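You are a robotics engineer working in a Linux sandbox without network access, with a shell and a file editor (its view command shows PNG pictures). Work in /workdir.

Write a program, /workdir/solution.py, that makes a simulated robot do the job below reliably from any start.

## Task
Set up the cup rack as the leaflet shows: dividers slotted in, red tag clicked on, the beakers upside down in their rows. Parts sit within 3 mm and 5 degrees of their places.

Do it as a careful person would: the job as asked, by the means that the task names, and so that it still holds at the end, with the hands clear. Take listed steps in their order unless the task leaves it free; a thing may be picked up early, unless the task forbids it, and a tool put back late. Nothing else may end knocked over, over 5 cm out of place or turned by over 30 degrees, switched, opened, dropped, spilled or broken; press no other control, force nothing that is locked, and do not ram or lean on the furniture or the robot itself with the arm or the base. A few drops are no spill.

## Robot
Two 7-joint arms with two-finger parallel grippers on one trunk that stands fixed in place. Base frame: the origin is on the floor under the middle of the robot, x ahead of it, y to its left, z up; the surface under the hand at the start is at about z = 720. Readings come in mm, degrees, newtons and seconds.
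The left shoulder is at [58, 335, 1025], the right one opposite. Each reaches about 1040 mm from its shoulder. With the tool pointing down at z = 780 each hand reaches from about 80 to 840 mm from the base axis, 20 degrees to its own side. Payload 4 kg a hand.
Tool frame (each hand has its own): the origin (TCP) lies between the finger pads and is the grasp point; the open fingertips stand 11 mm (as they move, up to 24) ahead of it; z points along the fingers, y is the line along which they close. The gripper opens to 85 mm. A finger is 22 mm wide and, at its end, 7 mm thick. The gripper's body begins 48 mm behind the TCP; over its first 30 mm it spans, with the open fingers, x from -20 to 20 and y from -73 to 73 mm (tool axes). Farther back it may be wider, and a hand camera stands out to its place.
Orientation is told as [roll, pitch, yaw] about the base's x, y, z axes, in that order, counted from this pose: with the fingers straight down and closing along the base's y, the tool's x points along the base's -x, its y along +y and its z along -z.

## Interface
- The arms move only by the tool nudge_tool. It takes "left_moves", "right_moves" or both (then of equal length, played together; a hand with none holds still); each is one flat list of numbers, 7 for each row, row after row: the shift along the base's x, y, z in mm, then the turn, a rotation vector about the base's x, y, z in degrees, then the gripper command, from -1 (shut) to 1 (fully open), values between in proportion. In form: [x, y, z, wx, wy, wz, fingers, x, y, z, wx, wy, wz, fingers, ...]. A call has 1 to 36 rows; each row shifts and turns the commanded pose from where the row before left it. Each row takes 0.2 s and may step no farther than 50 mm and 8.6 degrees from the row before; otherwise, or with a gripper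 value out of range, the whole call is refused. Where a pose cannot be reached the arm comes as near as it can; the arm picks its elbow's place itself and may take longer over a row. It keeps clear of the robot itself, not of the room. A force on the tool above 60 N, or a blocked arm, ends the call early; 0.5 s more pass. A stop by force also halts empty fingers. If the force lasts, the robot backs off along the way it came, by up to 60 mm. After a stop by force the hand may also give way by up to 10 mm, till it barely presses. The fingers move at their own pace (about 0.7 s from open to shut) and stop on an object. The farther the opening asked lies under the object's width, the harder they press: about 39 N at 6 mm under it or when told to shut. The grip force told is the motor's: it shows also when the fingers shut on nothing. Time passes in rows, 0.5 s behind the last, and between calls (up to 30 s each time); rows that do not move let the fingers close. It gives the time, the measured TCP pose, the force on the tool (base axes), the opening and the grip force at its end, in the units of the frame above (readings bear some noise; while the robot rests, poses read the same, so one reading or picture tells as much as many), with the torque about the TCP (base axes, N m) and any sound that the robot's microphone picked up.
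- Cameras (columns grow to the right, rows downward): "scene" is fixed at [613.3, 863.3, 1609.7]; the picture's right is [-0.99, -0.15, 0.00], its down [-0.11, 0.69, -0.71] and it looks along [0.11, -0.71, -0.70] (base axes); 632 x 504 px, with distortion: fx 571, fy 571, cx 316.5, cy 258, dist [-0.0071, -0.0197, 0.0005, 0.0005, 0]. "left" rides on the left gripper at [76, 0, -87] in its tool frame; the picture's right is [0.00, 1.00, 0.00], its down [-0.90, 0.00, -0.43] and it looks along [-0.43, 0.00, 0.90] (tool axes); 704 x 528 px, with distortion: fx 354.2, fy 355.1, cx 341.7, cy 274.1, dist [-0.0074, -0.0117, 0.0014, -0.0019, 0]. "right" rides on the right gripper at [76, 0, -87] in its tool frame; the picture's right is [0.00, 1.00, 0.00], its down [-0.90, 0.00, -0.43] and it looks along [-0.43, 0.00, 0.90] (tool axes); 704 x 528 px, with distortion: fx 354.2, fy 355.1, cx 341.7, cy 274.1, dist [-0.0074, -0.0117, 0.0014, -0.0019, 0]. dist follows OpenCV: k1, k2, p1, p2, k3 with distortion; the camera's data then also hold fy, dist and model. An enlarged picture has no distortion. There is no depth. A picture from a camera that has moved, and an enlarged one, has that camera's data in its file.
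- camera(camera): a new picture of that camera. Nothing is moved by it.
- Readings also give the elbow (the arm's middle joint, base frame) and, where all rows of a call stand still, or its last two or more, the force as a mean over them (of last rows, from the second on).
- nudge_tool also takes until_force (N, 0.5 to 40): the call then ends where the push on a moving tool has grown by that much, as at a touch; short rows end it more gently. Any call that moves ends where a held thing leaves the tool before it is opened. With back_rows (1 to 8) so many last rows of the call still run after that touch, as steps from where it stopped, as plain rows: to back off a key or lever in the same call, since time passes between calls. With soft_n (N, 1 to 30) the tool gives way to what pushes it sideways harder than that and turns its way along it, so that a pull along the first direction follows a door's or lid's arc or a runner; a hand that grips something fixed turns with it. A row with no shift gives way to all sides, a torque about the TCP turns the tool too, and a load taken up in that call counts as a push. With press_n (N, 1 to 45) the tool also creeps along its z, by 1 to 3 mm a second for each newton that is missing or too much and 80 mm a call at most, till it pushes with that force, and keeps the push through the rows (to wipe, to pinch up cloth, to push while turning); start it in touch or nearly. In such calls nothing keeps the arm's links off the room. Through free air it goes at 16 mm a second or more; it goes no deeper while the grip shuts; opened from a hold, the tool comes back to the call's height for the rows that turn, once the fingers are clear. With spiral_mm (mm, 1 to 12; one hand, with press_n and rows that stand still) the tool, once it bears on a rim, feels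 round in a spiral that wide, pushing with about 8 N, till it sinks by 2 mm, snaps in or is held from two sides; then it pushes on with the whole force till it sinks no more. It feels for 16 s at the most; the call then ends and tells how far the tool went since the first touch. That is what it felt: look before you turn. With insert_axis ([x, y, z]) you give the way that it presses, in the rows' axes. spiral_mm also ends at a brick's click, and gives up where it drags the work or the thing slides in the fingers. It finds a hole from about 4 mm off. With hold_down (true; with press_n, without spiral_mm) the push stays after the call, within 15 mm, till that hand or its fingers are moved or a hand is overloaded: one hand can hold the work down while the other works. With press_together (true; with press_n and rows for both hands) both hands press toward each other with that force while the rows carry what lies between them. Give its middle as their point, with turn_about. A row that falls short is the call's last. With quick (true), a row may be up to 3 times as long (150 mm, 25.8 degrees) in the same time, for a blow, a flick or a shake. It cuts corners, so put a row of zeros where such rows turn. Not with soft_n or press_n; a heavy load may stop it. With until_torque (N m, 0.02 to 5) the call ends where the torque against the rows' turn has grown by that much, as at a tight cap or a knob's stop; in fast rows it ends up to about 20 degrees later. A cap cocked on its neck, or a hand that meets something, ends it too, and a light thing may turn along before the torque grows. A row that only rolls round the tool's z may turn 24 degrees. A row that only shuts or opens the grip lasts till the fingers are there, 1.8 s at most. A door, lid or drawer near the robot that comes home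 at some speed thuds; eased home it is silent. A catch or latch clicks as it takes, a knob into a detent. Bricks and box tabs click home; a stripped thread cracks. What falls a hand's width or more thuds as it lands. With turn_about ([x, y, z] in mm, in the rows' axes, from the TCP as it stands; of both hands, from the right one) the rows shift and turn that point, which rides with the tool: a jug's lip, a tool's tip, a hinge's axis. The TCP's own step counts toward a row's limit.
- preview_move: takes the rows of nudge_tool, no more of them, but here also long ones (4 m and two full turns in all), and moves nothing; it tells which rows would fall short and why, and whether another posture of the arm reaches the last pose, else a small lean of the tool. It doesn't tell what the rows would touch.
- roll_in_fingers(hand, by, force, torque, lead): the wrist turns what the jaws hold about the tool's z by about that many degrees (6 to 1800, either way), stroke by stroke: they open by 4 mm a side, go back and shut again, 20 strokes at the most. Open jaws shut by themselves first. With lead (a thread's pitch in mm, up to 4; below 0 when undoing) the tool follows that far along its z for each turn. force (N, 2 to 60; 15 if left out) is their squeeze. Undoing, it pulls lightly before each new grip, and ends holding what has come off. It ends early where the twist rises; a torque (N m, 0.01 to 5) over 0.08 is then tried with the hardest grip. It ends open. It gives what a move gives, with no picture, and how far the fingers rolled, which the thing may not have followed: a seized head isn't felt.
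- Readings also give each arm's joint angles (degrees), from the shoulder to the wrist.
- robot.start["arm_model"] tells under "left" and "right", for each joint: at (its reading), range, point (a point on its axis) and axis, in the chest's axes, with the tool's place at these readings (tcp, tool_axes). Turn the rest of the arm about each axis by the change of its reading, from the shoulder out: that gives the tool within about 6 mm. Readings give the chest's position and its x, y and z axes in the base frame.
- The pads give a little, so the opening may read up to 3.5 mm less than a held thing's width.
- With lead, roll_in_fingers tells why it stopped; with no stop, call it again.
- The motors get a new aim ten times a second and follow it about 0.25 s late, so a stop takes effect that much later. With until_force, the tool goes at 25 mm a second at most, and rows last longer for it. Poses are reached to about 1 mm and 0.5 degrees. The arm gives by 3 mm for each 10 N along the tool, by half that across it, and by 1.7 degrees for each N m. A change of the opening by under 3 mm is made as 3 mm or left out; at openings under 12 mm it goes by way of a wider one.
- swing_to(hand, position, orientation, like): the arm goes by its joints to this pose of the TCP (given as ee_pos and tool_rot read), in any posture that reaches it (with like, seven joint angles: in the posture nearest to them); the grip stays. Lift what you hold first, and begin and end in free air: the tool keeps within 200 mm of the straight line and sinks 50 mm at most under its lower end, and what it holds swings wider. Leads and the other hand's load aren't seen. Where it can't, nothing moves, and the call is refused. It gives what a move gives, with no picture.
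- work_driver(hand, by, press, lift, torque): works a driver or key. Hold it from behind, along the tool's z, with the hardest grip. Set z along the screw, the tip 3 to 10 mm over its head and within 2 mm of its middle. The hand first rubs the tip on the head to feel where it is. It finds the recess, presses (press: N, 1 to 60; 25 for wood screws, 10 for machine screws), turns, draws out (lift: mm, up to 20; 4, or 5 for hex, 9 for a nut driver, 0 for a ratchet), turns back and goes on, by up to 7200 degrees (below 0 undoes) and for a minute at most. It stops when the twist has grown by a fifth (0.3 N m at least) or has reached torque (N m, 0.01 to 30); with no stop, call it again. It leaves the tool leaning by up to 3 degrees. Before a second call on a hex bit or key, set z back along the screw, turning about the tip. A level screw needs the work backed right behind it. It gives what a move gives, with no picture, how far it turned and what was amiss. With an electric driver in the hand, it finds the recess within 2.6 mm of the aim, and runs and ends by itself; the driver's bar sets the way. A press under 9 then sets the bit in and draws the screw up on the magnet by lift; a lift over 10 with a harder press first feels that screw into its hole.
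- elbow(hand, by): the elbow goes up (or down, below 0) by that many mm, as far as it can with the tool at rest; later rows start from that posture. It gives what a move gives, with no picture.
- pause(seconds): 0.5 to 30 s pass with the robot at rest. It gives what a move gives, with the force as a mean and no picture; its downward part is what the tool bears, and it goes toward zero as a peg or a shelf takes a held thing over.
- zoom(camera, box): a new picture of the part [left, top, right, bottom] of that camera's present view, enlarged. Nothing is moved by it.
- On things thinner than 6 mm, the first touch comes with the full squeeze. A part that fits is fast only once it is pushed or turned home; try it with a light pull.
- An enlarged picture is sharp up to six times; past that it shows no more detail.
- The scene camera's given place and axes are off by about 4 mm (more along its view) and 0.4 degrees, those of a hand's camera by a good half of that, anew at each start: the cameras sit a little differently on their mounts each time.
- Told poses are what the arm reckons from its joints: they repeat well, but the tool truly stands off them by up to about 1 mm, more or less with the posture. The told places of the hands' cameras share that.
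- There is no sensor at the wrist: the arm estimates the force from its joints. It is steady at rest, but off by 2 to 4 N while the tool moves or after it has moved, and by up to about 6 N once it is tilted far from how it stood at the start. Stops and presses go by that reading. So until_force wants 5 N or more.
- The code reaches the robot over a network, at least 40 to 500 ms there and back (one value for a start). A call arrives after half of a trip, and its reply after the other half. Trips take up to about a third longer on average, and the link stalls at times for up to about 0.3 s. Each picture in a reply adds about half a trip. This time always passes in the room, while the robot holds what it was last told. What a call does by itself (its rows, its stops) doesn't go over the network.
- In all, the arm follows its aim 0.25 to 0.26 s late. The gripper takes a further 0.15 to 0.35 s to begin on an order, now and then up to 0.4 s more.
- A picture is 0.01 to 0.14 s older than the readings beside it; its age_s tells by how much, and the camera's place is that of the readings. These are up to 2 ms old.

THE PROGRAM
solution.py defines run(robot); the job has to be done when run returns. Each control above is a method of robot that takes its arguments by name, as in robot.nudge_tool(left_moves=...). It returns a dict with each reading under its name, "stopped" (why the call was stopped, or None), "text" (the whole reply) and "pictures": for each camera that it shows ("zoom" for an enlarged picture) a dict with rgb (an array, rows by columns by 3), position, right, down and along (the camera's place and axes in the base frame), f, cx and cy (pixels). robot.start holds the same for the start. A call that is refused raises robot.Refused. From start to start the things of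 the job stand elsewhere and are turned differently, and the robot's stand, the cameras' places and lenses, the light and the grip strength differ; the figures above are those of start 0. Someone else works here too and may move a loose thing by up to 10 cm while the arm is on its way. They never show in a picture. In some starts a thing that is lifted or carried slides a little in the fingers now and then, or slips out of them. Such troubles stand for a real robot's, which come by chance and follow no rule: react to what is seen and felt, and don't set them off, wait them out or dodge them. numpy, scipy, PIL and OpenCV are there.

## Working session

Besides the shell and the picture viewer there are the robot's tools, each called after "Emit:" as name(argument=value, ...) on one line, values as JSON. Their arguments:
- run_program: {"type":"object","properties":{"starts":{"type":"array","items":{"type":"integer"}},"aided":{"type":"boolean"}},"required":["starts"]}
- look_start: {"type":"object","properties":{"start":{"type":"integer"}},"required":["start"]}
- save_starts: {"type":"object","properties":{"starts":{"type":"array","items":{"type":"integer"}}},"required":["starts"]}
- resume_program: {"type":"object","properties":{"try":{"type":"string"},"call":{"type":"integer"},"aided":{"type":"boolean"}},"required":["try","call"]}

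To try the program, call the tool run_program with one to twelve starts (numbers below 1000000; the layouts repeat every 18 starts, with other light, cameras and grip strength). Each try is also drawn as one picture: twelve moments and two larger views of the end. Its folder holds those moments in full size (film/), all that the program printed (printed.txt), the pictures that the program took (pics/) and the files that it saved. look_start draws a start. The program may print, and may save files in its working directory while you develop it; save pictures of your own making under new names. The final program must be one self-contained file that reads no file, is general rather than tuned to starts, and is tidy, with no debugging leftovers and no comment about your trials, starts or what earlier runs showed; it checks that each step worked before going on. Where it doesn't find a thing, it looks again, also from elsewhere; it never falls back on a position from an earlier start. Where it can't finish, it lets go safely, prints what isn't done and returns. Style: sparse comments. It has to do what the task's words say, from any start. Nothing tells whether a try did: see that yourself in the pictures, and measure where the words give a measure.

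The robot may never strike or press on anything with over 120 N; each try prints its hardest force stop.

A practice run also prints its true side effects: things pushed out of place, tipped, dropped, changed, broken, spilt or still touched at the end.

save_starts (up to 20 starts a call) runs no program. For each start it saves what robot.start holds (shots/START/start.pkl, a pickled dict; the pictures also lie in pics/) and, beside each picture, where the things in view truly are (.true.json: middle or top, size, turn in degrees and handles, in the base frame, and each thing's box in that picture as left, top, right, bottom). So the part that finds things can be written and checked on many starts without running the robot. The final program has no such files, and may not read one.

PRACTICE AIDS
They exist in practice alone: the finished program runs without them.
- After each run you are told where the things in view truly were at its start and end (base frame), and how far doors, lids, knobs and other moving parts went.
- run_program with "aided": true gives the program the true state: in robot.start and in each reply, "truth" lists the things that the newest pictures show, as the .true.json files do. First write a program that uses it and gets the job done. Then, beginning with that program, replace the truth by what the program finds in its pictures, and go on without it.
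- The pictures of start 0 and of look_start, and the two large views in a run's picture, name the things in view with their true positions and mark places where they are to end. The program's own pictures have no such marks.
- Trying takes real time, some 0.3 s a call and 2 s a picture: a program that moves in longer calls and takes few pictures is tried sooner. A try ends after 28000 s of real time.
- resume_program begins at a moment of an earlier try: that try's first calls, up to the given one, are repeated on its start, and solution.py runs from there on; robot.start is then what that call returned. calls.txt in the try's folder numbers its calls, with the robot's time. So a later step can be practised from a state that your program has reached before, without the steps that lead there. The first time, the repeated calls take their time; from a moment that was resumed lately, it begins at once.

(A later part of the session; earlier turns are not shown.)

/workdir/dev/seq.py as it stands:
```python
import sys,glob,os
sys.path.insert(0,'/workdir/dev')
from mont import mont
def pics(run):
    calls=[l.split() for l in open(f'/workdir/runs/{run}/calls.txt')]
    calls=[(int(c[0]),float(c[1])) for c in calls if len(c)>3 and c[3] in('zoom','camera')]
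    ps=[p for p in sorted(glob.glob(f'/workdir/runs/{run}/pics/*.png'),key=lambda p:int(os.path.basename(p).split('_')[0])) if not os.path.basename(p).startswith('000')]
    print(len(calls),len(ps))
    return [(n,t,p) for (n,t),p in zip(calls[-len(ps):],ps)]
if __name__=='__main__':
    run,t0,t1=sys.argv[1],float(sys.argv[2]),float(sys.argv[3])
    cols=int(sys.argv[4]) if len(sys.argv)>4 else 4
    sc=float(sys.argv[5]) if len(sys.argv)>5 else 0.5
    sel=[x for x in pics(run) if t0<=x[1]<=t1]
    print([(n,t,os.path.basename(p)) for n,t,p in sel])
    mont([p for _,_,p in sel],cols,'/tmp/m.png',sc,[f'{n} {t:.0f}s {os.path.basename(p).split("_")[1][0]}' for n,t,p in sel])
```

```bash
cd /workdir && cat dev/src/b_model.py; cat dev/src/c_view.py
```

```text
# ---------------------------------------------------------------- the things

# The rack's frame lies under its middle: x along the rows, y from the tag's side to the back.
RACK_HALF, RACK_WALL, RACK_FLOOR, RACK_RIM = np.array([142.5, 108.0]), 6.0, 8.0, 54.0
MESH = (RACK_HALF - RACK_WALL) / [12, 9]
PITCH = 69.0
TONGUE = np.array([100.0, -117.0])
LEDGE, LEDGE_TOP, TONGUE_TOP = np.array([100.0, -116.5]), 34.0, 49.0
TRAY_HALF, TRAY_FLOOR, TRAY_RIM = np.array([147.5, 112.5]), 6.0, 17.0
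RING = (15.5, 18.7)
ROWS = ("brown", "green", "white")
DIVIDERS = ("long", "short")
# A part's frame lies in its middle, with z up as it sits in the rack.
HALF = {"long": (135.5, 1.5, 21), "short": (101, 1.5, 21), "tag": (15, 6, 15), **dict.fromkeys(ROWS, (28, 28, 37))}
TAPER = 0.085
FLIP = np.diag([1.0, -1.0, -1.0, 1.0])
NOTCHES = {"long": grid((-PITCH, 0, PITCH), [0], [12]), "short": grid((-PITCH / 2, PITCH / 2), [0], [-12])}


def ring(count):
    angle = np.linspace(0, 2 * np.pi, count, endpoint=False)
    return np.c_[np.cos(angle), np.sin(angle), 0 * angle]


@functools.cache
def corners(kind):
    half = np.array(HALF[kind], float)
    if kind in ROWS:
        return np.vstack([ring(24) * (half[0] - TAPER * (z + half[2])) + z * Z for z in (-half[2], half[2] - 1)])
    signs = grid((-1, 1), (-1, 1), (-1, 1))
    if kind in DIVIDERS:
        return np.vstack([signs * (half - 3 * axis) for axis in (X, Z)])
    rounding = np.where(signs[:, 2:] > 0, 0.9, 0.4)
    return np.vstack([signs * (half - rounding * (1 - axis)) for axis in (X, Y, Z)])


@functools.cache
def surface(kind, count):
    """Points spread evenly over a part, and their normals."""
    hull = ConvexHull(corners(kind))
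    a, b, c = hull.points[hull.simplices].transpose(1, 0, 2)
    areas = np.cumsum(np.linalg.norm(np.cross(b - a, c - a), axis=1))
    k = np.searchsorted(areas, (np.arange(count) + 0.5) / count * areas[-1])
    u, v = np.sort(np.arange(count)[:, None] * [0.7549, 0.5698] % 1).T[..., None]
    return u * a[k] + (v - u) * b[k] + (1 - v) * c[k], hull.equations[k, :3]


@dataclass(eq=False)
class Part:
    """A stray is a part that doesn't stand or lie as it did at first."""
    kind: str
    pose: np.ndarray
    stray: bool = False

    @property
    def half(self):
        return np.array(HALF[self.kind], float)

    @property
    def place(self):
        return self.pose[:3, 3]

    def solid(self, pose=None):
        return Solid(self.pose if pose is None else pose, self.half, TAPER if self.kind in ROWS else 0.0)

    def freedom(self, play):
        """Shifts along and turns about its axes that move its ends by about `play`."""
        return np.r_[np.full(3, play), np.degrees(play / np.sqrt((self.half ** 2).sum() - self.half ** 2))]

    def outskirts(self, pose=None):
        return apply(self.pose if pose is None else pose, corners(self.kind))


@dataclass(eq=False)
class Seat:
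    """Where a part belongs, in the rack's frame; for a beaker, also where it was seen and how far off it may be left."""
    name: str
    kind: str
    pose: np.ndarray
    filled: bool = False
    seen: np.ndarray = None
    play: float = 1.6


def seats():
    level = RACK_FLOOR + 21
    for name, row in (("back", 0.5), ("front", -0.5)):
        yield Seat(f"{name} long divider", "long", frame((0, row * PITCH, level)))
    for name, column in (("right", 1), ("middle", 0), ("left", -1)):
        yield Seat(f"{name} short divider", "short", frame((column * PITCH, 0, level), 90 * Z))
    yield Seat("red tag", "tag", frame((*TONGUE, LEDGE_TOP + 15)))
    for row, colour in enumerate(ROWS):
        for column in range(4):
            place = ((column - 1.5) * PITCH, (1 - row) * PITCH, RACK_FLOOR + 37)
            yield Seat(f"{colour} beaker {column + 1}", colour, frame(place))


def rim_solids(pose, half, wall, height):
    (a, b), (c, d) = half, half - wall
    spans = [((-a, a), (k * d, k * b)) for k in (-1, 1)] + [((k * c, k * a), (-b, b)) for k in (-1, 1)]
    return [block(pose, xs, ys, (0, height)) for xs, ys in spans]


def rack_solids(pose):
    return rim_solids(pose, RACK_HALF, RACK_WALL, RACK_RIM) + [
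        block(pose, *(LEDGE[:, None] + [[-18, 18], [-8.5, 8.5]]), (LEDGE_TOP - 4, LEDGE_TOP)),
        block(pose, *(TONGUE[:, None] + [[-11, 11], [-2, 2]]), (LEDGE_TOP, TONGUE_TOP)),
        block(pose, (-RACK_HALF[0], RACK_HALF[0]), (-RACK_HALF[1], RACK_HALF[1]), (0, RACK_FLOOR))]


def tray_solids(pose):
    return rim_solids(pose, TRAY_HALF, 4.0, TRAY_RIM) + [Solid(raised(pose, 3), np.r_[TRAY_HALF, 3])]


def clip_solids(divider):
    return [block(divider, (x - 8, x + 8), (-5.5, 5.5), (-21, -7)) for x in (-65, 65)]


# ---------------------------------------------------------------- the robot's shape and kinematics

CAMERA = np.array([76.0, 0.0, -87.0])
CAMERA_LEAN = 25.5
WRIST = 309.5
FULL_OPENING = 85.0
TOOL_DOWN = np.diag([-1.0, 1.0, -1.0])


def tool_pose(place, towards, tilt):
    """The tool with its camera on the side `towards` and its fingers leaning that way by `tilt`."""
    return frame(place, towards * Z) @ frame(turn=-tilt * Y) @ frame(turn=180 * X)


def fingertip(opening):
    return float(np.interp(opening, [25, 40, 55, 70, 85], [24.5, 23, 20.5, 16.5, 11]))


def jaw_solids(pose, opening):
    w, tip = opening / 2, fingertip(opening)
    solids = [block(pose, (-20, 20), (-40, 40), (-92, -48))]
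    for k in (-1, 1):
        solids += [block(pose, (-11, 11), (k * w, k * (w + 7)), (tip - 38, tip)),
                   block(pose, (-11, 11), (k * (w + 7), k * (w + 13)), (tip - 40, tip - 6)),
                   block(pose, (-15, 15), (k * w, k * (w + 32)), (tip - 60, tip - 42)),
                   block(pose, (-19, 19), (k * w / 2, k * (64 + w / 4)), (-92, tip - 60))]
    return solids


def hand_solids(pose, opening):
    return jaw_solids(pose, opening) + [
        block(pose, (-38, 38), (-38, 38), (-200, -92)), block(pose, (-55, -28), (-18, 18), (-123, -82)),
        block(pose, (64, 102), (-20, 20), (-118, -82)), block(pose, (38, 83), (-50, 50), (-178, -130))]


HAND_BEADS = np.array([[0, 0, 0, 26], [0, 40, -55, 36], [0, -40, -55, 36], [0, 0, -120, 52], [82, 0, -100, 27],
                       [58, 25, -155, 33], [58, -25, -155, 33], [0, 0, -185, 42], [0, 0, -245, 44]], float)
UPPER_ARM, FOREARM = np.array([0.35, 0.6, 0.8, 1.0]), np.array([0.25, 0.5, 0.75, 1.0])
BEAD_RADII = np.r_[np.full(4, 50.0), np.full(4, 47.0), HAND_BEADS[:, 3]]
TRUNK = [block(np.eye(4), (-80, 30), (-50, 50), (0, 1700)), block(np.eye(4), (-80, 80), (-90, 90), (1400, 1600)),
         block(np.eye(4), (-100, 180), (-470, 470), (0, 745))]


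class Arm:
    """One arm's kinematics, for many postures at once, and its latest readings."""

    def __init__(self, side, start):
        model, chest = start["arm_model"][side], np.array(start["chest position"], float)
        self.side = side
        self.zero, self.limits = np.array(model["at"], float), np.array(model["range"], float)
        self.pivots, self.axes = np.array(model["point"]) + chest, unit(np.array(model["axis"], float))
        self.tool = frame(np.array(model["tcp"]) + chest)
        self.tool[:3, :3] = Rotation.from_matrix(np.array(model["tool_axes"]).T).as_matrix()
        self.shoulder = self.pivots[1]
        self.lens, self.camera_error, self.calibrated = View(start["pictures"][side]), np.zeros(3), False
        self.hanging, self.drift = 0.0, np.zeros(3)
        self.read(start)
        self.aim, self.opening = self.pose, self.width
        self.calibrate(start["pictures"][side])
        self.lens.shift(inverse(self.pose))

    def calibrate(self, picture):
        """Measures where the camera sits, in the first picture that shows the open fingers clearly."""
        error = None if self.calibrated or self.width < 80 else camera_error(View(picture), self.pose, self.width)
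        if error is not None:
            self.camera_error, self.calibrated = error, True

    def read(self, reply):
        if f"{self.side}_ee_pos" in reply:
            self.pose = frame(reply[f"{self.side}_ee_pos"])
            self.pose[:3, :3] = Rotation.from_euler("xyz", reply[f"{self.side}_tool_rot"], degrees=True).as_matrix() @ TOOL_DOWN
            self.joints = np.array(reply[f"{self.side}_joint angles"], float)
            self.width = reply[f"{self.side}_gripper_width"]
            self.force = np.array(reply[f"{self.side}_ft_force"], float)

    def chain(self, joints):
        """Tool poses, joint points and joint axes for rows of joint angles."""
        angle = np.radians(joints - self.zero)[..., None, None]
        turn, shift = np.tile(np.eye(3), (len(joints), 1, 1)), np.zeros((len(joints), 3))
        points, axes = [], []
        for i, (pivot, axis) in enumerate(zip(self.pivots, self.axes)):
            points.append(turn @ pivot + shift)
            axes.append(turn @ axis)
            cross = np.cross(np.eye(3), axis)
            turn = turn @ (np.eye(3) + np.sin(angle[:, i]) * cross + (1 - np.cos(angle[:, i])) * cross @ cross)
            shift = points[-1] - turn @ pivot
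        pose = np.tile(np.eye(4), (len(joints), 1, 1))
        pose[:, :3, :3], pose[:, :3, 3] = turn @ self.tool[:3, :3], turn @ self.tool[:3, 3] + shift
        return pose, np.stack(points, 1), np.stack(axes, 1)

    def solve(self, joints, goals, rounds):
        """Least joint motion towards the goals, as the arm itself moves; gives the joints and what is left."""
        for _ in range(rounds):
            pose, points, axes = self.chain(joints)
            shift, turn = step_between(pose, goals)
            miss = np.c_[shift, 300 * np.radians(turn)]
            jacobian = np.concatenate([np.cross(axes, pose[:, None, :3, 3] - points), 300 * axes], 2)
            normal = jacobian.transpose(0, 2, 1) @ jacobian + 100 * np.eye(6)
            move = np.degrees(jacobian @ np.linalg.solve(normal, miss[..., None]))[..., 0]
            joints = joints + move / np.maximum(1, abs(move).max(1, keepdims=True) / 20)
        return joints, np.linalg.norm(miss, axis=1)

    def trace(self, joints, paths):
        """Joint angles along straight runs between the poses of each path, and whether it stays in reach."""
        track, reached = [joints], np.ones(len(joints), bool)
        for k in range(paths.shape[1] - 1):
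            shift, turn = step_between(paths[:, k], paths[:, k + 1])
            count = int(max(np.linalg.norm(shift, axis=1).max() / 35, np.linalg.norm(turn, axis=1).max() / 10)) + 1
            for t in np.arange(1, count + 1) / count:
                goals = paths[:, k].copy()
                goals[:, :3, 3] += t * shift
                goals[:, :3, :3] = Rotation.from_rotvec(t * turn, degrees=True).as_matrix() @ goals[:, :3, :3]
                joints, miss = self.solve(joints, goals, 3)
                reached &= miss < 3
                track.append(joints)
        return np.stack(track, 1), reached

    def postures(self, goals):
        """Several postures for each goal: (goals, postures, joints) and which of them reach it."""
        seeds = np.array([[0, 40, swivel, 70, roll, bend, 0] for swivel in (-60, -25, 0, 25, 60)
                          for roll, bend in ((0, 45), (90, 45), (-90, 45), (0, -30))], float)
        joints, goals = np.tile(seeds, (len(goals), 1)), np.repeat(goals, len(seeds), 0)
        _, points, _ = self.chain(joints)
        wanted = goals[:, :3, 3] - WRIST * goals[:, :3, 2] - self.shoulder
        joints[:, 0] = (heading(wanted.T) - heading((points[:, 5] - self.shoulder).T)) * self.axes[0, 2]
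        joints, miss = self.solve(joints, goals, 25)
        return ((joints + 180) % 360 - 180).reshape(-1, len(seeds), 7), miss.reshape(-1, len(seeds)) < 1

    def slack(self, joints):
        """Degrees to the nearest end of a joint's range."""
        return np.minimum(joints - self.limits[:, 0], self.limits[:, 1] - joints).min(-1)

    def beads(self, joints):
        """Middles of the balls that stand for the arm, for rows of joint angles."""
        pose, points, _ = self.chain(np.atleast_2d(joints))
        shoulder, elbow, wrist = (points[:, None, i] for i in (1, 3, 5))
        hand = HAND_BEADS[:, :3] @ pose[:, :3, :3].transpose(0, 2, 1) + pose[:, None, :3, 3]
        return np.concatenate([shoulder + (elbow - shoulder) * UPPER_ARM[:, None],
                               elbow + (wrist - elbow) * FOREARM[:, None], hand], 1)

    def lag(self):
        """The sideways shift that makes up for most of what the hand stands off its aim."""
        return 0.75 * np.clip((self.aim - self.pose)[:3, 3], -3, 3) * [1, 1, 0]

    @property
    def now(self):
        return self.beads(self.joints)

    def solids(self):
        links = [Solid(frame(p), np.full(3, 0.9 * r)) for p, r in zip(self.now[0], BEAD_RADII)]
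        return hand_solids(self.pose, self.width) + links[:8] + links[-2:]


def bead_gaps(a, b):
    """Gaps between each ball of one track and the nearest ball of another."""
    d = np.linalg.norm(a[:, :, None] - b.reshape(-1, 3), axis=-1) - np.tile(BEAD_RADII, len(b))
    return d.min(-1) - BEAD_RADII


# ---------------------------------------------------------------- pictures

class View:
    """A picture with its camera."""

    def __init__(self, picture, shift=0.0, screens=()):
        self.rgb = np.asarray(picture["rgb"], np.float32)[..., :3]
        self.eye = np.asarray(picture["position"], float) + shift
        u, _, v = np.linalg.svd(np.array([picture[k] for k in ("right", "down", "along")], float).T)
        self.axes = u @ v
        self.focal = np.array([picture["f"], picture.get("fy", picture["f"])], float)
        self.middle = np.array([picture["cx"], picture["cy"]], float)
        self.dist = np.array(picture.get("dist", np.zeros(5)), float)
        self.size = np.array(self.rgb.shape[1::-1])
        self.screens = list(screens)
        self.layers = {}

    def shift(self, by):
        self.eye, self.axes = apply(by, self.eye), by[:3, :3] @ self.axes

    def project(self, points):
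        c = (np.asarray(points, float) - self.eye) @ self.axes
        x, y = np.moveaxis(np.clip(c[..., :2] / np.maximum(c[..., 2:], 1.0), -1.6, 1.6), -1, 0)
        k1, k2, p1, p2 = self.dist[:4]
        r = x * x + y * y
        g = 1 + k1 * r + k2 * r * r
        bent = [x * g + 2 * p1 * x * y + p2 * (r + 2 * x * x), y * g + p1 * (r + 2 * y * y) + 2 * p2 * x * y]
        return np.stack(bent, -1) * self.focal + self.middle

    def rays(self, pixels):
        xy = ((np.asarray(pixels, float) - self.middle) / self.focal).reshape(-1, 1, 2)
        xy = cv2.undistortPoints(xy, np.eye(3), self.dist).reshape(-1, 2)
        return np.c_[xy, np.ones(len(xy))] @ self.axes.T

    def on_level(self, pixels, z):
        rays = self.rays(pixels)
        return self.eye + rays * (z - self.eye[2]) / np.minimum(rays[:, 2:], -0.05)

    def scale(self, points):
        """Pixels per mm at these points."""
        return self.focal[0] / np.maximum((np.asarray(points) - self.eye) @ self.axes[:, 2], 1.0)

    def shows(self, points, screens=(), margin=1.0):
        uv = self.project(points)
        inside = ((uv > 3) & (uv < self.size - 4)).all(-1)
        return inside & ~hidden(self.eye, points, self.screens + list(screens), margin)

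    def layer(self, name):
        if name not in self.layers:
            r, g, b = np.moveaxis(cv2.GaussianBlur(self.rgb, (0, 0), 0.7), -1, 0)
            self.layers[name] = LAYERS[name](r, g, b).astype(np.float32)
        return self.layers[name]

    def read(self, name, pixels):
        uv = np.moveaxis(np.asarray(pixels), -1, 0)
        return ndimage.map_coordinates(self.layer(name), uv[::-1], order=1, mode="nearest")

    def flat(self, name, pose, half, step):
        """The layer as it lies in the pose's xy plane: index 0 runs along its x, index 1 along its y."""
        xs, ys = (np.arange(-h, h + step / 2, step) for h in half)
        points = apply(pose, grid(xs, ys, [0.0])).reshape(len(xs), len(ys), 3)
        uv = self.project(points).astype(np.float32)
        return cv2.remap(self.layer(name), uv[..., 0], uv[..., 1], cv2.INTER_LINEAR), points


def whiteness(r, g, b):
    """1 where it is lighter than the table, 0 where dark or coloured, and a half where it may be either."""
    least, most = np.minimum(np.minimum(r, g), b), np.maximum(np.maximum(r, g), b)
    plain = least > 0.68 * most
    table = np.median(g[plain & (g > 85)])
    return plain * (0.5 * (g > 0.6 * table) + 0.5 * (g > 1.2 * table))


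LAYERS = {
    "light": lambda r, g, b: (r + g + b) / 3,
    "r": lambda r, g, b: r,
    "b": lambda r, g, b: b,
    "log": lambda r, g, b: 60 * np.log((r + g + b) / 3 + 12),
    "blue": lambda r, g, b: b - r,
    "red": lambda r, g, b: 200 * (r - g) / (r + g + 30),
    "green": lambda r, g, b: 200 * (g - r) / (r + g + 30),
    "brown ring": lambda r, g, b: g,
    "green ring": lambda r, g, b: r,
    "white ring": lambda r, g, b: 255 * (r - b) / (r + 10),
    "is blue": lambda r, g, b: (b - r > 0.22 * (b + r) + 8) & (b > 1.15 * g),
    "is red": lambda r, g, b: (r - g > 0.13 * (r + g) + 12) & (g - b < 0.21 * (r - b)),
    "is green": lambda r, g, b: (g > 1.2 * r + 5) & (g > 1.15 * b + 5),
    "is brown": lambda r, g, b: np.clip((r - 1.07 * g) / (0.23 * g + 3), 0, 1) * (g - b > 0.15 * (r - b)),
    "is white": whiteness,
}
# For each kind of part, the layer that tells its colour and the one that falls off at its outline.
COLOUR = {**dict.fromkeys(DIVIDERS, "is blue"), "tag": "is red", **{colour: f"is {colour}" for colour in ROWS}}
OUTLINE = {**dict.fromkeys(DIVIDERS, "blue"), "tag": "red", "brown": "red", "green": "green", "white": "log"}


@dataclass
class Edges:
    """Points of a model with the direction of the edge there and the side where the layer falls off."""
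    points: np.ndarray
    along: np.ndarray
    out: np.ndarray
    layer: str
    contrast: float
    weight: float = 1.0

    def only(self, mask):
        return Edges(self.points[mask], self.along[mask], self.out[mask], self.layer, self.contrast, self.weight)


def edge_lines(lines, spacing, layer, contrast, weight=1.0):
    rows = []
    for a, b, out in lines:
        a, b = np.array(a, float), np.array(b, float)
        n = int(np.clip(round(np.linalg.norm(b - a) / spacing), 1, 72))
        rows += [(a + (b - a) * (i + 0.5) / n, unit(b - a), out) for i in range(n)]
    return Edges(*np.array(rows, float).reshape(-1, 3, 3).transpose(1, 0, 2), layer, contrast, weight)


def snap(view, edges, pose, reach):
    """Image normals of the edges, how far along them the picture's edges lie, and which were found."""
    points = apply(pose, edges.points)
    uv = view.project(points)
    tangent = unit(view.project(points + 0.1 * edges.along @ pose[:3, :3].T) - uv)
    normal = tangent[:, ::-1] * [1, -1]
    normal *= np.sign(((view.project(points + 0.1 * edges.out @ pose[:3, :3].T) - uv) * normal).sum(1))[:, None]
    limit = np.maximum(reach * view.scale(points), 2.0)
    ticks = np.arange(-np.ceil(limit.max()) - 1, np.ceil(limit.max()) + 1.1, 0.5)
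    line = uv[:, None] + ticks[:, None] * normal[:, None]
    profile = np.mean([view.read(edges.layer, line + k * tangent[:, None]) for k in (-1.5, 0, 1.5)], axis=0)
    fall = -ndimage.gaussian_filter1d(profile, 1.6, axis=1, order=1, mode="nearest") * 2
    near = np.abs(ticks) / limit[:, None]
    best = np.argmax(np.where(near <= 1, fall * (1 - 0.4 * near ** 2), -np.inf), axis=1)
    best = np.clip(best, 1, len(ticks) - 2)
    before, peak, after = (fall[np.arange(len(best)), best + k] for k in (-1, 0, 1))
    offset = ticks[best] + 0.5 * np.clip((after - before) / (2 * (2 * peak - before - after) + 1e-6), -1, 1)
    return normal, offset, (peak > edges.contrast) & (peak >= np.maximum(before, after) * 0.97)


def fit(sight, pose, freedom, reaches, level=False, slack=0.0):
    """Moves a model onto the edges in one or more views.

    sight(pose) lists (view, edges); freedom is the expected error along and about the pose's own axes,
    or with `level` the base's; each view may be off by about `slack` on its own.
    Gives the new pose and the share of the edge points that bear it out.
    """
    axes, start, share = inverse(placed_at(pose, (0, 0, 0))) if level else np.eye(4), pose, 0.0
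    for reach in reaches:
        rows, misses, spreads, weights, total, seen = [], [], [], [], 0, sight(pose)
        for view, edges in seen:
            if not len(edges.points):
                continue
            own = np.eye(len(seen))[[v for v, _ in seen].index(view)]
            normal, offset, found = snap(view, edges, pose, reach)
            points = apply(pose, edges.points)
            uv, scale = view.project(points), view.scale(points)
            moved = [view.project(apply(pose @ axes @ frame(*np.split(0.01 * e, 2)) @ axes.T, edges.points)) for e in np.eye(6)]
            slopes = np.stack([((m - uv) * normal).sum(1) * 100 for m in moved], 1)
            rows.append(np.c_[slopes, np.kron(own, normal * scale[:, None])][found])
            misses.append(offset[found])
            spreads.append(np.maximum(0.3 * reach * scale, 0.7)[found])
            weights.append(np.full(found.sum(), edges.weight))
            total += len(points)
        if not sum(map(len, misses)):
            return pose, 0.0
        rows, misses, spreads, weights = map(np.concatenate, (rows, misses, spreads, weights))
        prior = np.maximum(np.r_[freedom, np.full(2 * len(seen), slack)], 1e-3) ** -2
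        drift = np.concatenate([*step_between(np.eye(4), axes.T @ inverse(start) @ pose @ axes), np.zeros(2 * len(seen))])
        move = 0 * drift
        for widen in (3, 2, 1, 1, 1):
            w = weights / spreads ** 2 / (1 + ((misses - rows @ move) / (widen * spreads)) ** 2) ** 2
            move = np.linalg.solve(rows.T * w @ rows + np.diag(prior), rows.T * w @ misses - prior * drift)
        pose = pose @ axes @ frame(move[:3], move[3:6]) @ axes.T
        share = (abs(misses - rows @ move) < 2 * spreads).sum() / total
    return pose, share


def fit_from_afar(fit_from, pose, spread, enough):
    """The fit from a pose or, if too few edges bear that out, the best one from many starts around it."""
    best = fit_from(pose)
    if best[1] < enough:
        offsets = np.random.default_rng(0).uniform(-1, 1, (40, 6)) * spread
        other = max((fit_from(pose @ frame(e[:3], e[3:])) for e in offsets), key=lambda f: f[1])
        best = other if other[1] > best[1] + 0.08 else best
    return best
```

```bash
cd /workdir && cat /tmp/t.py; cat dev/ed.py; cat dev/build.py
```

```text
exec(open('/workdir/dev/lib.py').read())
from seq import pics
run='050_start402'
job=ckpt(run,'state_008'); job.world.rack=frame((712.97,-6.61,718.49),(0,0,-86.94))
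print([a.camera_error for a in job.arms])
P={n:p for n,t,p in pics(run)}
joints_at(job,run,18)
pic=load(P[19]); arm=job.arms[1]; left=job.arms[0]; left.width=3
view=View(pic,arm.pose[:3,:3]@arm.camera_error,jaw_solids(arm.pose,85)+left.solids())
held=Part('long',left.pose@inverse(holds('long')[9].pose)); print(show(holds('long')[9].pose),show(held.pose))
rack=job.world.rack; screens=job.world.parts()+[held.solid()]
level = frame((*rack[:2, 3], TABLE), heading(rack[:3, 0]) * Z)
G=grid(range(-6,7,3),range(-6,7,3),[0])
poses, shares = zip(*(fit_rack(view, level @ frame(shift), screens) for shift in G))
sides=[edge_lines([a,b],4,'log',1.0) for a,b in zip(rectangle((0, 0), RACK_HALF, RACK_RIM), rectangle((0, 0), RACK_HALF - RACK_WALL, RACK_RIM, -1))]
cs=[]
for e in sides:
    e=e.only(view.shows(apply(level,e.points),screens,0)); print(len(e.points))
    cs.append(contrast(view,e,poses) if len(e.points)>10 else np.zeros(len(poses)))
for g,p,s,c in zip(G,poses,shares,np.array(cs).T): print(g,p[:3,3].round(1),round(s,3),[round(x,2) for x in c.tolist()])
def sub(f,a,b,n=1):
    f='/workdir/dev/src/'+f
    s=open(f).read(); assert s.count(a)>=1,(f,a); open(f,'w').write(s.replace(a,b,n))
import glob,sys,re,base64
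args=sys.argv[1:]
final='--final' in args
state=[a for a in args if a.endswith('.pkl')]
extra=[a for a in args if a.endswith('.py')]
s=''.join(open(f).read() for f in sorted(glob.glob('/workdir/dev/src/*.py'))+([] if final else ['/workdir/dev/x_dbg.py'])+extra)
s=''.join(l.replace('  #FINAL','') for l in s.splitlines(True) if not l.rstrip().endswith('#DBG' if final else '#FINAL'))
if state: s+='\nSTATE = %r\n'%base64.b64encode(open(state[0],'rb').read())
for a in args:
    if '=' in a: s+='\n'+a+'\n'
compile(s,'solution.py','exec')
open('/workdir/solution.py','w').write(s)
print(len(s.splitlines()),'lines')
```

```bash
cd /workdir && cat dev/src/d_find.py
```

```text
# ---------------------------------------------------------------- finding things

def rectangle(middle, half, z, sign=1):
    (x, y), (a, b) = middle, half
    return ([((x - a, y + k * b, z), (x + a, y + k * b, z), sign * k * Y) for k in (-1, 1)] +
            [((x + k * a, y - b, z), (x + k * a, y + b, z), sign * k * X) for k in (-1, 1)])


def mesh_lines():
    for i, j, k in itertools.product(range(-11, 12), range(-8, 9), (-1, 1)):
        x, y = MESH * [i, j]
        if (i + j) % 2:
            yield (x + 1.5 * k, y, RACK_FLOOR), (x + 1.5 * k, y + MESH[1], RACK_FLOOR), k * X
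        else:
            yield (x, y + 1.5 * k, RACK_FLOOR), (x + MESH[0], y + 1.5 * k, RACK_FLOOR), k * Y


RIM_EDGES = edge_lines(rectangle((0, 0), RACK_HALF, RACK_RIM) +
                       rectangle((0, 0), RACK_HALF - RACK_WALL, RACK_RIM, -1), 4, "log", 1.0)
MESH_EDGES = edge_lines(mesh_lines(), 12, "log", 2.0, 0.3)
TRAY_EDGES = edge_lines(rectangle((0, 0), TRAY_HALF, TRAY_RIM - 1, -1), 6, "log", 3.0)
LEDGE_EDGES = edge_lines(rectangle(LEDGE, (18, 8.5), LEDGE_TOP) + rectangle(TONGUE, (9.5, 2), TONGUE_TOP), 2, "log", 1.0)
# Expected errors along and about the base's axes of a thing that stands on a known level.
STANDING = (4, 4, 0.3, 0, 0, 2)


def camera_error(view, tool, width):
    """How far the hand's camera sits from its told place, in the tool's axes, by the grey sides of the pads."""
    sides, ends = [], []
    for k in (-1, 1):
        inner, outer = k * (width / 2 + 1.4), k * (width / 2 + 6.7)
        sides += [((11, inner, -22), (11, inner, 4), -k * Y), ((11, outer, -22), (11, outer, -2), k * Y)]
        ends += [((x, inner + 0.6 * k, -26.3), (x, outer - 2 * k, -26.3), -X) for x in (7, 11)]
    edges = [(view, edge_lines(lines, spacing, "log", 1.5)) for lines, spacing in ((sides, 1), (ends, 0.3))]
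    fits = [fit(lambda _: edges, tool @ frame(shift), (4, 4, 4, 0, 0, 0), (2.5, 1.5, 1, 0.5))
            for shift in grid((-4, 0, 4), (-3, 0, 3), range(-6, 7, 3))]
    seen, share = max(fits, key=lambda f: f[1])
    log("  pads", share, -local(tool, seen[:3, 3]))  #DBG
    return -local(tool, seen[:3, 3]) if share > 0.65 else None


def contrast(view, edges, poses):
    """How well the edges stand out at each of the poses."""
    width = max(1.0, 1.5 / view.scale(poses[0][:3, 3]))
    inner, outer = (np.array([view.project(apply(p, edges.points + k * width * edges.out)) for p in poses]) for k in (-1, 1))
    fall = view.read(edges.layer, inner) - view.read(edges.layer, outer)
    return np.tanh(fall / (8 * edges.contrast)).mean(1)


def fit_rack(view, pose, screens=(), landmarks=()):
    def sight(at):
        solids = rack_solids(at)[:-1] + list(screens)
        own = [e.only(view.shows(apply(at, e.points + 0.6 * Z), solids, 0)) for e in (RIM_EDGES, MESH_EDGES, LEDGE_EDGES)]
        return [(view, edges) for edges in own + list(landmarks)]
    return fit(sight, pose, (5, 5, 3, 0.3, 0.3, 2), (4, 2.5, 1.5, 1))


def find_rack(view):
    """The rack by the mesh of its floor, then by its rim; None where it is not in the view."""
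    below = view.on_level([view.middle], TABLE + RACK_FLOOR)[0]
    image, _ = view.flat("log", frame(below), (300, 300), 1.5)
    spectrum = abs(np.fft.fft2((image - image.mean()) * np.outer(*map(np.hanning, image.shape)), (1024, 1024)))
    yaws = np.arange(0, 90, 0.25)

    def strength(angles):
        ring = np.array([np.cos(np.radians(angles)), np.sin(np.radians(angles))]) * 1024 * 1.5 / MESH.mean()
        return np.max([ndimage.map_coordinates(spectrum, ring * k % 1024, order=1) for k in np.arange(0.97, 1.03, 0.004)], 0)

    yaw = yaws[np.argmax(strength(yaws) * strength(yaws + 90))]
    image, points = view.flat("log", frame(below, yaw * Z), (360, 360), 1.5)
    wave = np.exp(2j * np.pi * np.arange(len(image)) * 1.5 / MESH.mean())
    image = image - ndimage.gaussian_filter(image, 4)
    mesh = np.minimum(*[abs(ndimage.gaussian_filter(image * w, 5)) for w in (wave[:, None], wave[None])])
    tries = []
    for quarter, size in enumerate((RACK_HALF, RACK_HALF[::-1])):
        cover = ndimage.uniform_filter(np.sqrt(mesh), ((size - RACK_WALL) * 2 / 1.5).astype(int), mode="constant")
        middle = points[np.unravel_index(cover.argmax(), cover.shape)] - RACK_FLOOR * Z
        guess = frame(middle, (yaw + 90 * quarter) * Z)
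        if guess[:2, 1] @ middle[:2] < 0:
            guess = guess @ frame(turn=180 * Z)
        poses = [guess @ frame(d) for d in grid(np.arange(-30, 31, 2), np.arange(-30, 31, 2), [0])]
        rim = RIM_EDGES.only(view.shows(apply(guess, RIM_EDGES.points)))
        if len(rim.points) > 200:
            tries.append(fit_rack(view, poses[np.argmax(contrast(view, rim, poses))]))
    pose, share = max(tries, key=lambda t: t[1], default=(None, 0))
    return pose if share > 0.6 else None


def fit_tray(view, pose, screens):
    def sight(at):
        return [(view, TRAY_EDGES.only(view.shows(apply(at, TRAY_EDGES.points), screens)))]
    return fit(sight, pose, STANDING, (8, 5, 3, 2))


def outline(view, kind, pose):
    """The edges that bound a part in this view."""
    points = corners(kind)
    hull = points[ConvexHull(view.project(apply(pose, points))).vertices]
    eye, lines = local(pose, view.eye), []
    for a, b in zip(hull, np.roll(hull, -1, 0)):
        out = unit(np.cross(b - a, a - eye))
        if np.linalg.norm(b - a) > 2.5:
            lines.append((a + 0.6 * unit(b - a), b - 0.6 * unit(b - a), out * np.sign(out @ a)))
    if kind in DIVIDERS:
        return edge_lines(lines, 0.7, OUTLINE[kind], 3.0)
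    return edge_lines(lines, 1.0 if kind == "tag" else 2.5, OUTLINE[kind], 1.2 if kind == "white" else 2.5)


def ring_edges(colour):
    out = ring(48)
    return Edges(np.r_[out * RING[0], out * RING[1]] + 37 * Z, np.tile(np.cross(Z, out), (2, 1)), np.r_[-out, out], f"{colour} ring", 1.2)


def sight_of(views, part, screens):
    """The part's edges in each view: its outline, or the ring if it is a beaker; both for a stray beaker."""
    def sight(pose):
        for view in views:
            foot = part.kind in ROWS and unit(local(pose, view.eye) - 37 * Z)[2] > 0.25
            for edges in ([ring_edges(part.kind)] if foot else []) + ([outline(view, part.kind, pose)] if part.stray or not foot else []):
                yield view, edges.only(view.shows(apply(pose, edges.points), screens))
    return lambda pose: list(sight(pose))


def fit_part(views, part, freedom, reaches, screens=(), level=False, slack=0.0):
    return fit(sight_of(views, part, screens), part.pose, freedom, reaches, level, slack)


def fit_lean(views, beaker, axis):
    """A beaker's pose if it may have swung about the axis, with its foot staying in place."""
    sight, foot = sight_of(views, replace(beaker, stray=True), ()), apply(beaker.pose, 37 * Z)
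    fits = [fit(sight, pivoted(beaker.pose, foot, angle * axis), (3, 3, 3, 4, 4, 0), (6, 4, 2, 1.5)) for angle in range(-32, 33, 8)]
    log("  lean", [f"{apart(f[0], beaker.pose)[1]:.0f}:{f[1]:.2f}" for f in fits])  #DBG
    return max(fits, key=lambda f: f[1] - 0.004 * apart(f[0], beaker.pose)[1])


def coloured(view, part, screens=()):
    """Whether the view has the part's colour wherever it would show the part's upper half."""
    points = apply(part.pose, 0.8 * surface(part.kind, 200)[0])
    points = points[view.shows(points, screens) & (points[:, 2] > part.place[2])]
    return not len(points) or view.read(COLOUR[part.kind], view.project(points)).mean() > (0.55 if part.kind == "white" else 0.72)


def find_dividers(view, z):
    """Dividers that stand on edge, by their bright top at the level z."""
    below = frame(view.on_level([view.middle], z)[0])
    light, points = view.flat("b", below, (330, 330), 1.0)
    blue = cv2.morphologyEx(view.flat("blue", below, (330, 330), 1.0)[0], cv2.MORPH_TOPHAT, np.ones((41, 41))) > 22
    ridge = cv2.morphologyEx(light, cv2.MORPH_TOPHAT, cv2.getStructuringElement(cv2.MORPH_ELLIPSE, (9, 9)))
    spots = points[blue & (ridge > 0.12 * light) & (ridge > 10)][:, :2]
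    angle = np.radians(np.arange(0, 180, 0.5))
    normals, found = np.c_[np.cos(angle), np.sin(angle)], []
    for _ in range(10):
        if len(spots) < 150:
            break
        across = (spots - below[:2, 3]) @ normals.T
        votes = np.array([np.convolve(np.bincount((a + 500).astype(int), minlength=1000), [1, 1, 1], "same") for a in across.T])
        k, offset = np.unravel_index(votes.argmax(), votes.shape)
        near = abs(across[:, k] + 499.5 - offset)
        line, spots = spots[near < 2.5], spots[near > 5]
        way = np.linalg.svd(line - line.mean(0), full_matrices=False)[2][0]
        along = np.sort((line - line.mean(0)) @ way)
        run = max(np.split(along, np.flatnonzero(np.diff(along) > 15) + 1), key=len)
        for kind in DIVIDERS:
            part = Part(kind, frame((*line.mean(0) + way * (run[0] + run[-1]) / 2, z - 21), heading(way) * Z))
            beyond = apply(part.pose, grid((-part.half[0] - 12, part.half[0] + 12), [0], [21]))
            if abs(np.ptp(run) - 2 * part.half[0] + 3) < 12 and view.shows(beyond).all():
                found.append(part)
    fits = [fit_part([view], p, STANDING, (4, 3), [q.solid() for q in found if q is not p], level=True) for p in found]
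    log("  divider shares", [round(f[1], 2) for f in fits])  #DBG
    return [Part(p.kind, pose) for p, (pose, share) in zip(found, fits) if share > 0.6]


def beaker_colour(view, top):
    u, v = np.clip(view.project(top + 12 * ring(24)), 0, view.size - 1).astype(int).T
    r, g, b = np.median(view.rgb[v, u], axis=0)
    if g > 1.12 * r and g > 1.1 * b:
        return "green"
    if r > 1.25 * g and g > b:
        return "brown"
    return "white" if min(r, g, b) > max(70, 0.68 * max(r, g, b)) else None


def find_beakers(view, z):
    """Beakers that stand upside down, by the bare ring of their foot at the level z."""
    below, found = frame(view.on_level([view.middle], z)[0]), []
    for colour in ROWS:
        image, points = view.flat(f"{colour} ring", below, (260, 260), 1.0)

        def around(radius, angle):
            shift = np.float32([[1, 0, radius * np.cos(angle)], [0, 1, radius * np.sin(angle)]])
            return cv2.warpAffine(image, shift, image.shape[::-1])

        steps = [around(17.1, a) - np.maximum(around(13.5, a), around(20.6, a)) for a in np.radians(np.arange(0, 360, 22.5))]
        score = np.sort(steps, axis=0)[4]
        for top in points[(score == ndimage.maximum_filter(score, 25)) & (score > 2.5)]:
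            if beaker_colour(view, top) == colour:
                part = Part(colour, frame(top - 37 * Z))
                part.pose, share = fit_part([view], part, (3, 3, 3, 0, 0, 0), (2, 1.5, 1))
                if share > 0.6:
                    found.append(part)
    return found


class Evidence:
    """What a view says for (1) and against (-1) a part that isn't known yet, on a coarse grid of pixels."""
    STEP = 3

    def __init__(self, view, kind, world):
        axes = [np.arange(0, n, self.STEP) for n in view.size]
        self.view, self.kind, self.pixels = view, kind, grid(*axes).reshape(*map(len, axes), 2)
        rays = view.rays(self.pixels.reshape(-1, 2))
        known = [p.solid() for p in world.loose + world.seated() if COLOUR[p.kind] == COLOUR[kind]]
        self.points = view.on_level(self.pixels.reshape(-1, 2), TABLE + (35 if kind in ROWS else 15)).reshape(*map(len, axes), 3)
        self.pitch = self.STEP / view.scale(self.points)
        self.depth = depths(view.eye, rays, world.solids() + view.screens).reshape(self.pitch.shape)
        self.soft = self.say = 2 * view.read(COLOUR[kind], self.pixels) - 1

        def behind(solids, margin=0.0):
            return np.isfinite(depths(view.eye, rays, solids, margin)).reshape(self.pitch.shape)

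        if kind == "white":
            self.weigh_greys([behind([floor]) for floor in world.floors()])
            known += view.screens + rack_solids(world.rack)[:4] + [p.solid() for p in world.loose + world.seated() if p.kind in ROWS]
        elif kind in ROWS:
            # The bare ring and the glare on the glaze don't speak against a beaker.
            self.say[(self.say < 0) & ~self.wider(self.say < 0, 30)] = 0
        explained = behind(known, 2.5)
        self.say[explained] = np.minimum(self.say[explained], 0)

    def weigh_greys(self, floors):
        """Grey counts where it is lighter than what lies behind, wider than the rack's bars and not as wide as a wall."""
        light, grey = self.view.read("light", self.pixels), self.say > -0.1
        table = grey & ~np.any(floors, axis=0)
        bright = grey & (light > 1.2 * np.median(light[table]) if table.any() else False)
        self.say[grey] = (bright & ~self.wider(bright, 80))[grey]
        for floor in filter(np.any, floors):
            self.say[floor & self.wider(grey & (light > 1.4 * np.percentile(light[floor], 30)), 9)] = 1

    def wider(self, mask, width):
        """The parts of the mask that are wider than that."""
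        core = ndimage.distance_transform_edt(mask) * self.pitch > width / 2
        return mask & core.any() & (ndimage.distance_transform_edt(~core) * self.pitch < 0.6 * width)

    def blur(self, by, place):
        self.soft = ndimage.gaussian_filter(self.say, by * self.view.scale(place) / self.STEP)

    def votes(self, points):
        cells = np.moveaxis(self.view.project(points) / self.STEP, -1, 0)
        depth = ndimage.map_coordinates(self.depth, cells, order=0)
        return ndimage.map_coordinates(self.soft, cells, order=1) * ((points - self.view.eye) @ self.view.axes[:, 2] < depth + 4)

    def places(self):
        """Patches of the part's colour, those first that are most like it in size."""
        labels, _ = ndimage.label(self.say > 0.5, np.ones((3, 3)))
        size, found = 4 * HALF[self.kind][0] * HALF[self.kind][2], []
        for label in np.flatnonzero(np.bincount(labels.ravel()) > 3)[1:]:
            share = np.sum(self.pitch[labels == label] ** 2) / size
            if 0.1 < share < 3:
                found.append((abs(np.log(share)), self.points[labels == label].mean(0)))
        return [place for _, place in sorted(found, key=lambda f: f[0])]


class Silhouettes:
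    """Views of a place, and the pose in which a part best covers the patches of its colour in them."""

    def __init__(self, world, kind, place):
        span = 1.3 * np.linalg.norm(HALF[kind]) + 40
        self.world, self.kind, self.place, self.step = world, kind, place, 1 + span / 90
        self.evidence, self.leads = [], []
        self.low = np.array([*place[:2] - span, TABLE - 20])
        axes = [np.arange(a, b, self.step) for a, b in zip(self.low, [*place[:2] + span, TABLE + (160 if kind in ROWS else 75 + span / 3)])]
        self.points = grid(*axes)
        near = [s for s in world.solids() if s.distance(place) < 1.5 * span]
        self.gaps = clearance(self.points, near).reshape(*map(len, axes))
        self.votes = np.minimum(self.gaps.ravel() + 1.5, 0) - (self.gaps.ravel() > 2 * max(HALF[kind]) + 10)

    @property
    def views(self):
        return [e.view for e in self.evidence]

    def add(self, view):
        self.evidence.append(Evidence(view, self.kind, self.world))
        self.votes += self.evidence[-1].votes(self.points)

    def score(self, kind, turns, places, count):
        points, normals = (p @ np.swapaxes(turns, -1, -2) for p in surface(kind, count))
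        points, cover = points + places[..., None, :], 0.0
        for e in self.evidence:
            facing = np.maximum((unit(e.view.eye - points) * normals).sum(-1), 0)
            cover += 4 * e.votes(points) * facing * (e.view.scale(points) / e.view.scale(self.place)) ** 2
        gaps = ndimage.map_coordinates(self.gaps, np.moveaxis((points - self.low) / self.step, -1, 0), order=1, cval=-11)
        sunk = np.maximum(-1.5 - gaps, 0) * ((kind not in ROWS) | (surface(kind, count)[1][:, 2] > -0.9))
        afloat = np.maximum(abs(gaps).min(-1) - 8, 0)
        return (cover / len(self.evidence) - 0.4 * sunk).mean(-1) - 0.05 * afloat

    def best(self, kind):
        """A part of this kind at the best pose that a random search finds, and its score."""
        rng, part = np.random.default_rng(0), Part(kind, np.eye(4), True)
        order = np.argsort(-self.votes - 0.3 * rng.random(len(self.votes)))
        a, b = rng.choice(self.points[order[:max(50, (self.votes > self.votes.max() - 0.6).sum())]], (2, 3000))
        length = unit(a - b + rng.normal(size=a.shape))
        across = unit(np.cross(length, rng.normal(size=a.shape)))
        turns, places = np.stack([length, across, np.cross(length, across)], -1), (a + b) / 2
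        for k, lead in enumerate(self.leads):
            turns[k], places[k] = lead[:3, :3], lead[:3, 3]
        strides = part.freedom(1) * np.r_[(part.half / part.half.min()) ** 0.3, 1, 1, 1]
        for spread, count, detail in ((10, 120, 80), (6, 60, 120), (4, 30, 200), (2.5, 16, 300), (1.5, 8, 500), (0.8, 4, 800)):
            for e in self.evidence:
                e.blur(0.3 * spread, self.place)
            kept = np.argsort(-self.score(kind, turns, places, detail))[:count]
            turns, places = turns[kept], places[kept]
            for _ in range(10):
                noise = rng.normal(0, spread * strides, (count, 12, 6)) * (rng.random((count, 12, 6)) < 0.5)
                noise[:, 0] = 0
                tried = turns[:, None] @ Rotation.from_rotvec(noise[..., 3:].reshape(-1, 3), degrees=True).as_matrix().reshape(count, 12, 3, 3)
                moved = places[:, None] + noise[..., :3] @ np.swapaxes(turns, -1, -2)
                scores = self.score(kind, tried, moved, detail)
                turns, places = (x[np.arange(count), scores.argmax(1)] for x in (tried, moved))
        k = scores.max(1).argmax()
        part.pose[:3, :3], part.pose[:3, 3] = turns[k], places[k]
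        self.leads += [part.pose @ frame(shift * PITCH / 2 * X) for shift in (-1, 0, 1)]
        return part, scores.max()


def notch_sign(view, kind, pose, screens):
    """How clearly the notches show where this pose of a divider has them; below 0 where they are lacking."""
    marks = [0.0]
    for notch in NOTCHES[kind]:
        points = apply(pose, notch + grid(np.arange(-12, 12.1, 0.5), [0], (-4, -2, 0, 2, 4)))
        if view.shows(points, screens).mean() > 0.9:
            profile = view.read("blue", view.project(points)).reshape(-1, 5).mean(1)
            beside = np.median(np.r_[profile[:10], profile[-10:]])
            marks.append(np.clip(1 - profile[12:-12].min() / max(beside, 10), 0, 1) - 0.2)
    return 4 * sum(marks) * abs(unit(local(pose, view.eye))[1])


def mouth_sign(view, pose, screens):
    """How clearly the seam on the tag's face and the dark of its mouth show where this pose has them."""
    eye = local(pose, view.eye)
    face = apply(pose, grid(np.arange(-11, 11.1, 0.25), [6 * np.sign(eye[1])], np.arange(-1, 7.05, 0.1)))
    profile = view.read("light", view.project(face)).reshape(-1, 81).mean(0)
    seam = abs(ndimage.gaussian_filter1d(profile, 1.5) - ndimage.gaussian_filter1d(profile, 6))[28:53].max()
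    slot, lips = (apply(pose, grid(np.arange(-8, 9), np.sign(eye[1]) * np.array(ys), [-15.1])) for ys in ([0.5, 1.5], [3.6, 4.2]))
    visible = unit(eye + 15 * Z)[2] < -0.2 and view.shows(slot, screens, 0).mean() > 0.7
    slot, lips = (np.median(view.read("r", view.project(p))) for p in (slot, lips))
    return np.log(seam + 0.1) * (abs(unit(eye)[1]) > 0.35) + 6 * max(0.0, 0.8 - slot / lips) * visible


def upside_down(views, part, screens):
    """Whether the views clearly show a divider's notches at its other edge."""
    as_is, flipped = (sum(notch_sign(view, part.kind, pose, screens) for view in views) for pose in (part.pose, part.pose @ FLIP))
    log(f"  notches {as_is:.1f} {flipped:.1f}")  #DBG
    return flipped > max(as_is, 0) + 1.5


def judge(views, part, screens):
    """The part fitted to the views, how well they bear its outline out, and how much speaks for its way round."""
    def fit_from(pose):
        return fit_part(views, replace(part, pose=pose), part.freedom(4), (8, 5, 4, 3), screens, slack=1.5)

    part, shares, sign = replace(part, pose=fit_from_afar(fit_from, part.pose, part.freedom(10), 0.88)[0]), [], 0.0
    for view in views:
        pose, share = fit_part([view], part, (2, 2, 2, *part.freedom(0.5)[3:]), (3, 2), screens)
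        shares.append(share)
        if part.kind in ROWS:
            sign += (share - 0.5) * sum(len(edges.points) for _, edges in sight_of([view], part, screens)(pose)) / 20
        else:
            sign += mouth_sign(view, pose, screens) if part.kind == "tag" else notch_sign(view, part.kind, pose, screens)
    return part, np.mean(np.sort(shares)[-2:]), sign


def ways_round(views, part, screens):
    """The verdicts on a part in each way round that has about its outline, the likeliest first."""
    turns = [frame(turn=90 * k * Y) for k in range(4)] if part.kind == "tag" else [np.eye(4), FLIP]
    return sorted((judge(views, replace(part, pose=part.pose @ turn), screens) for turn in turns), key=lambda verdict: -verdict[2])
```

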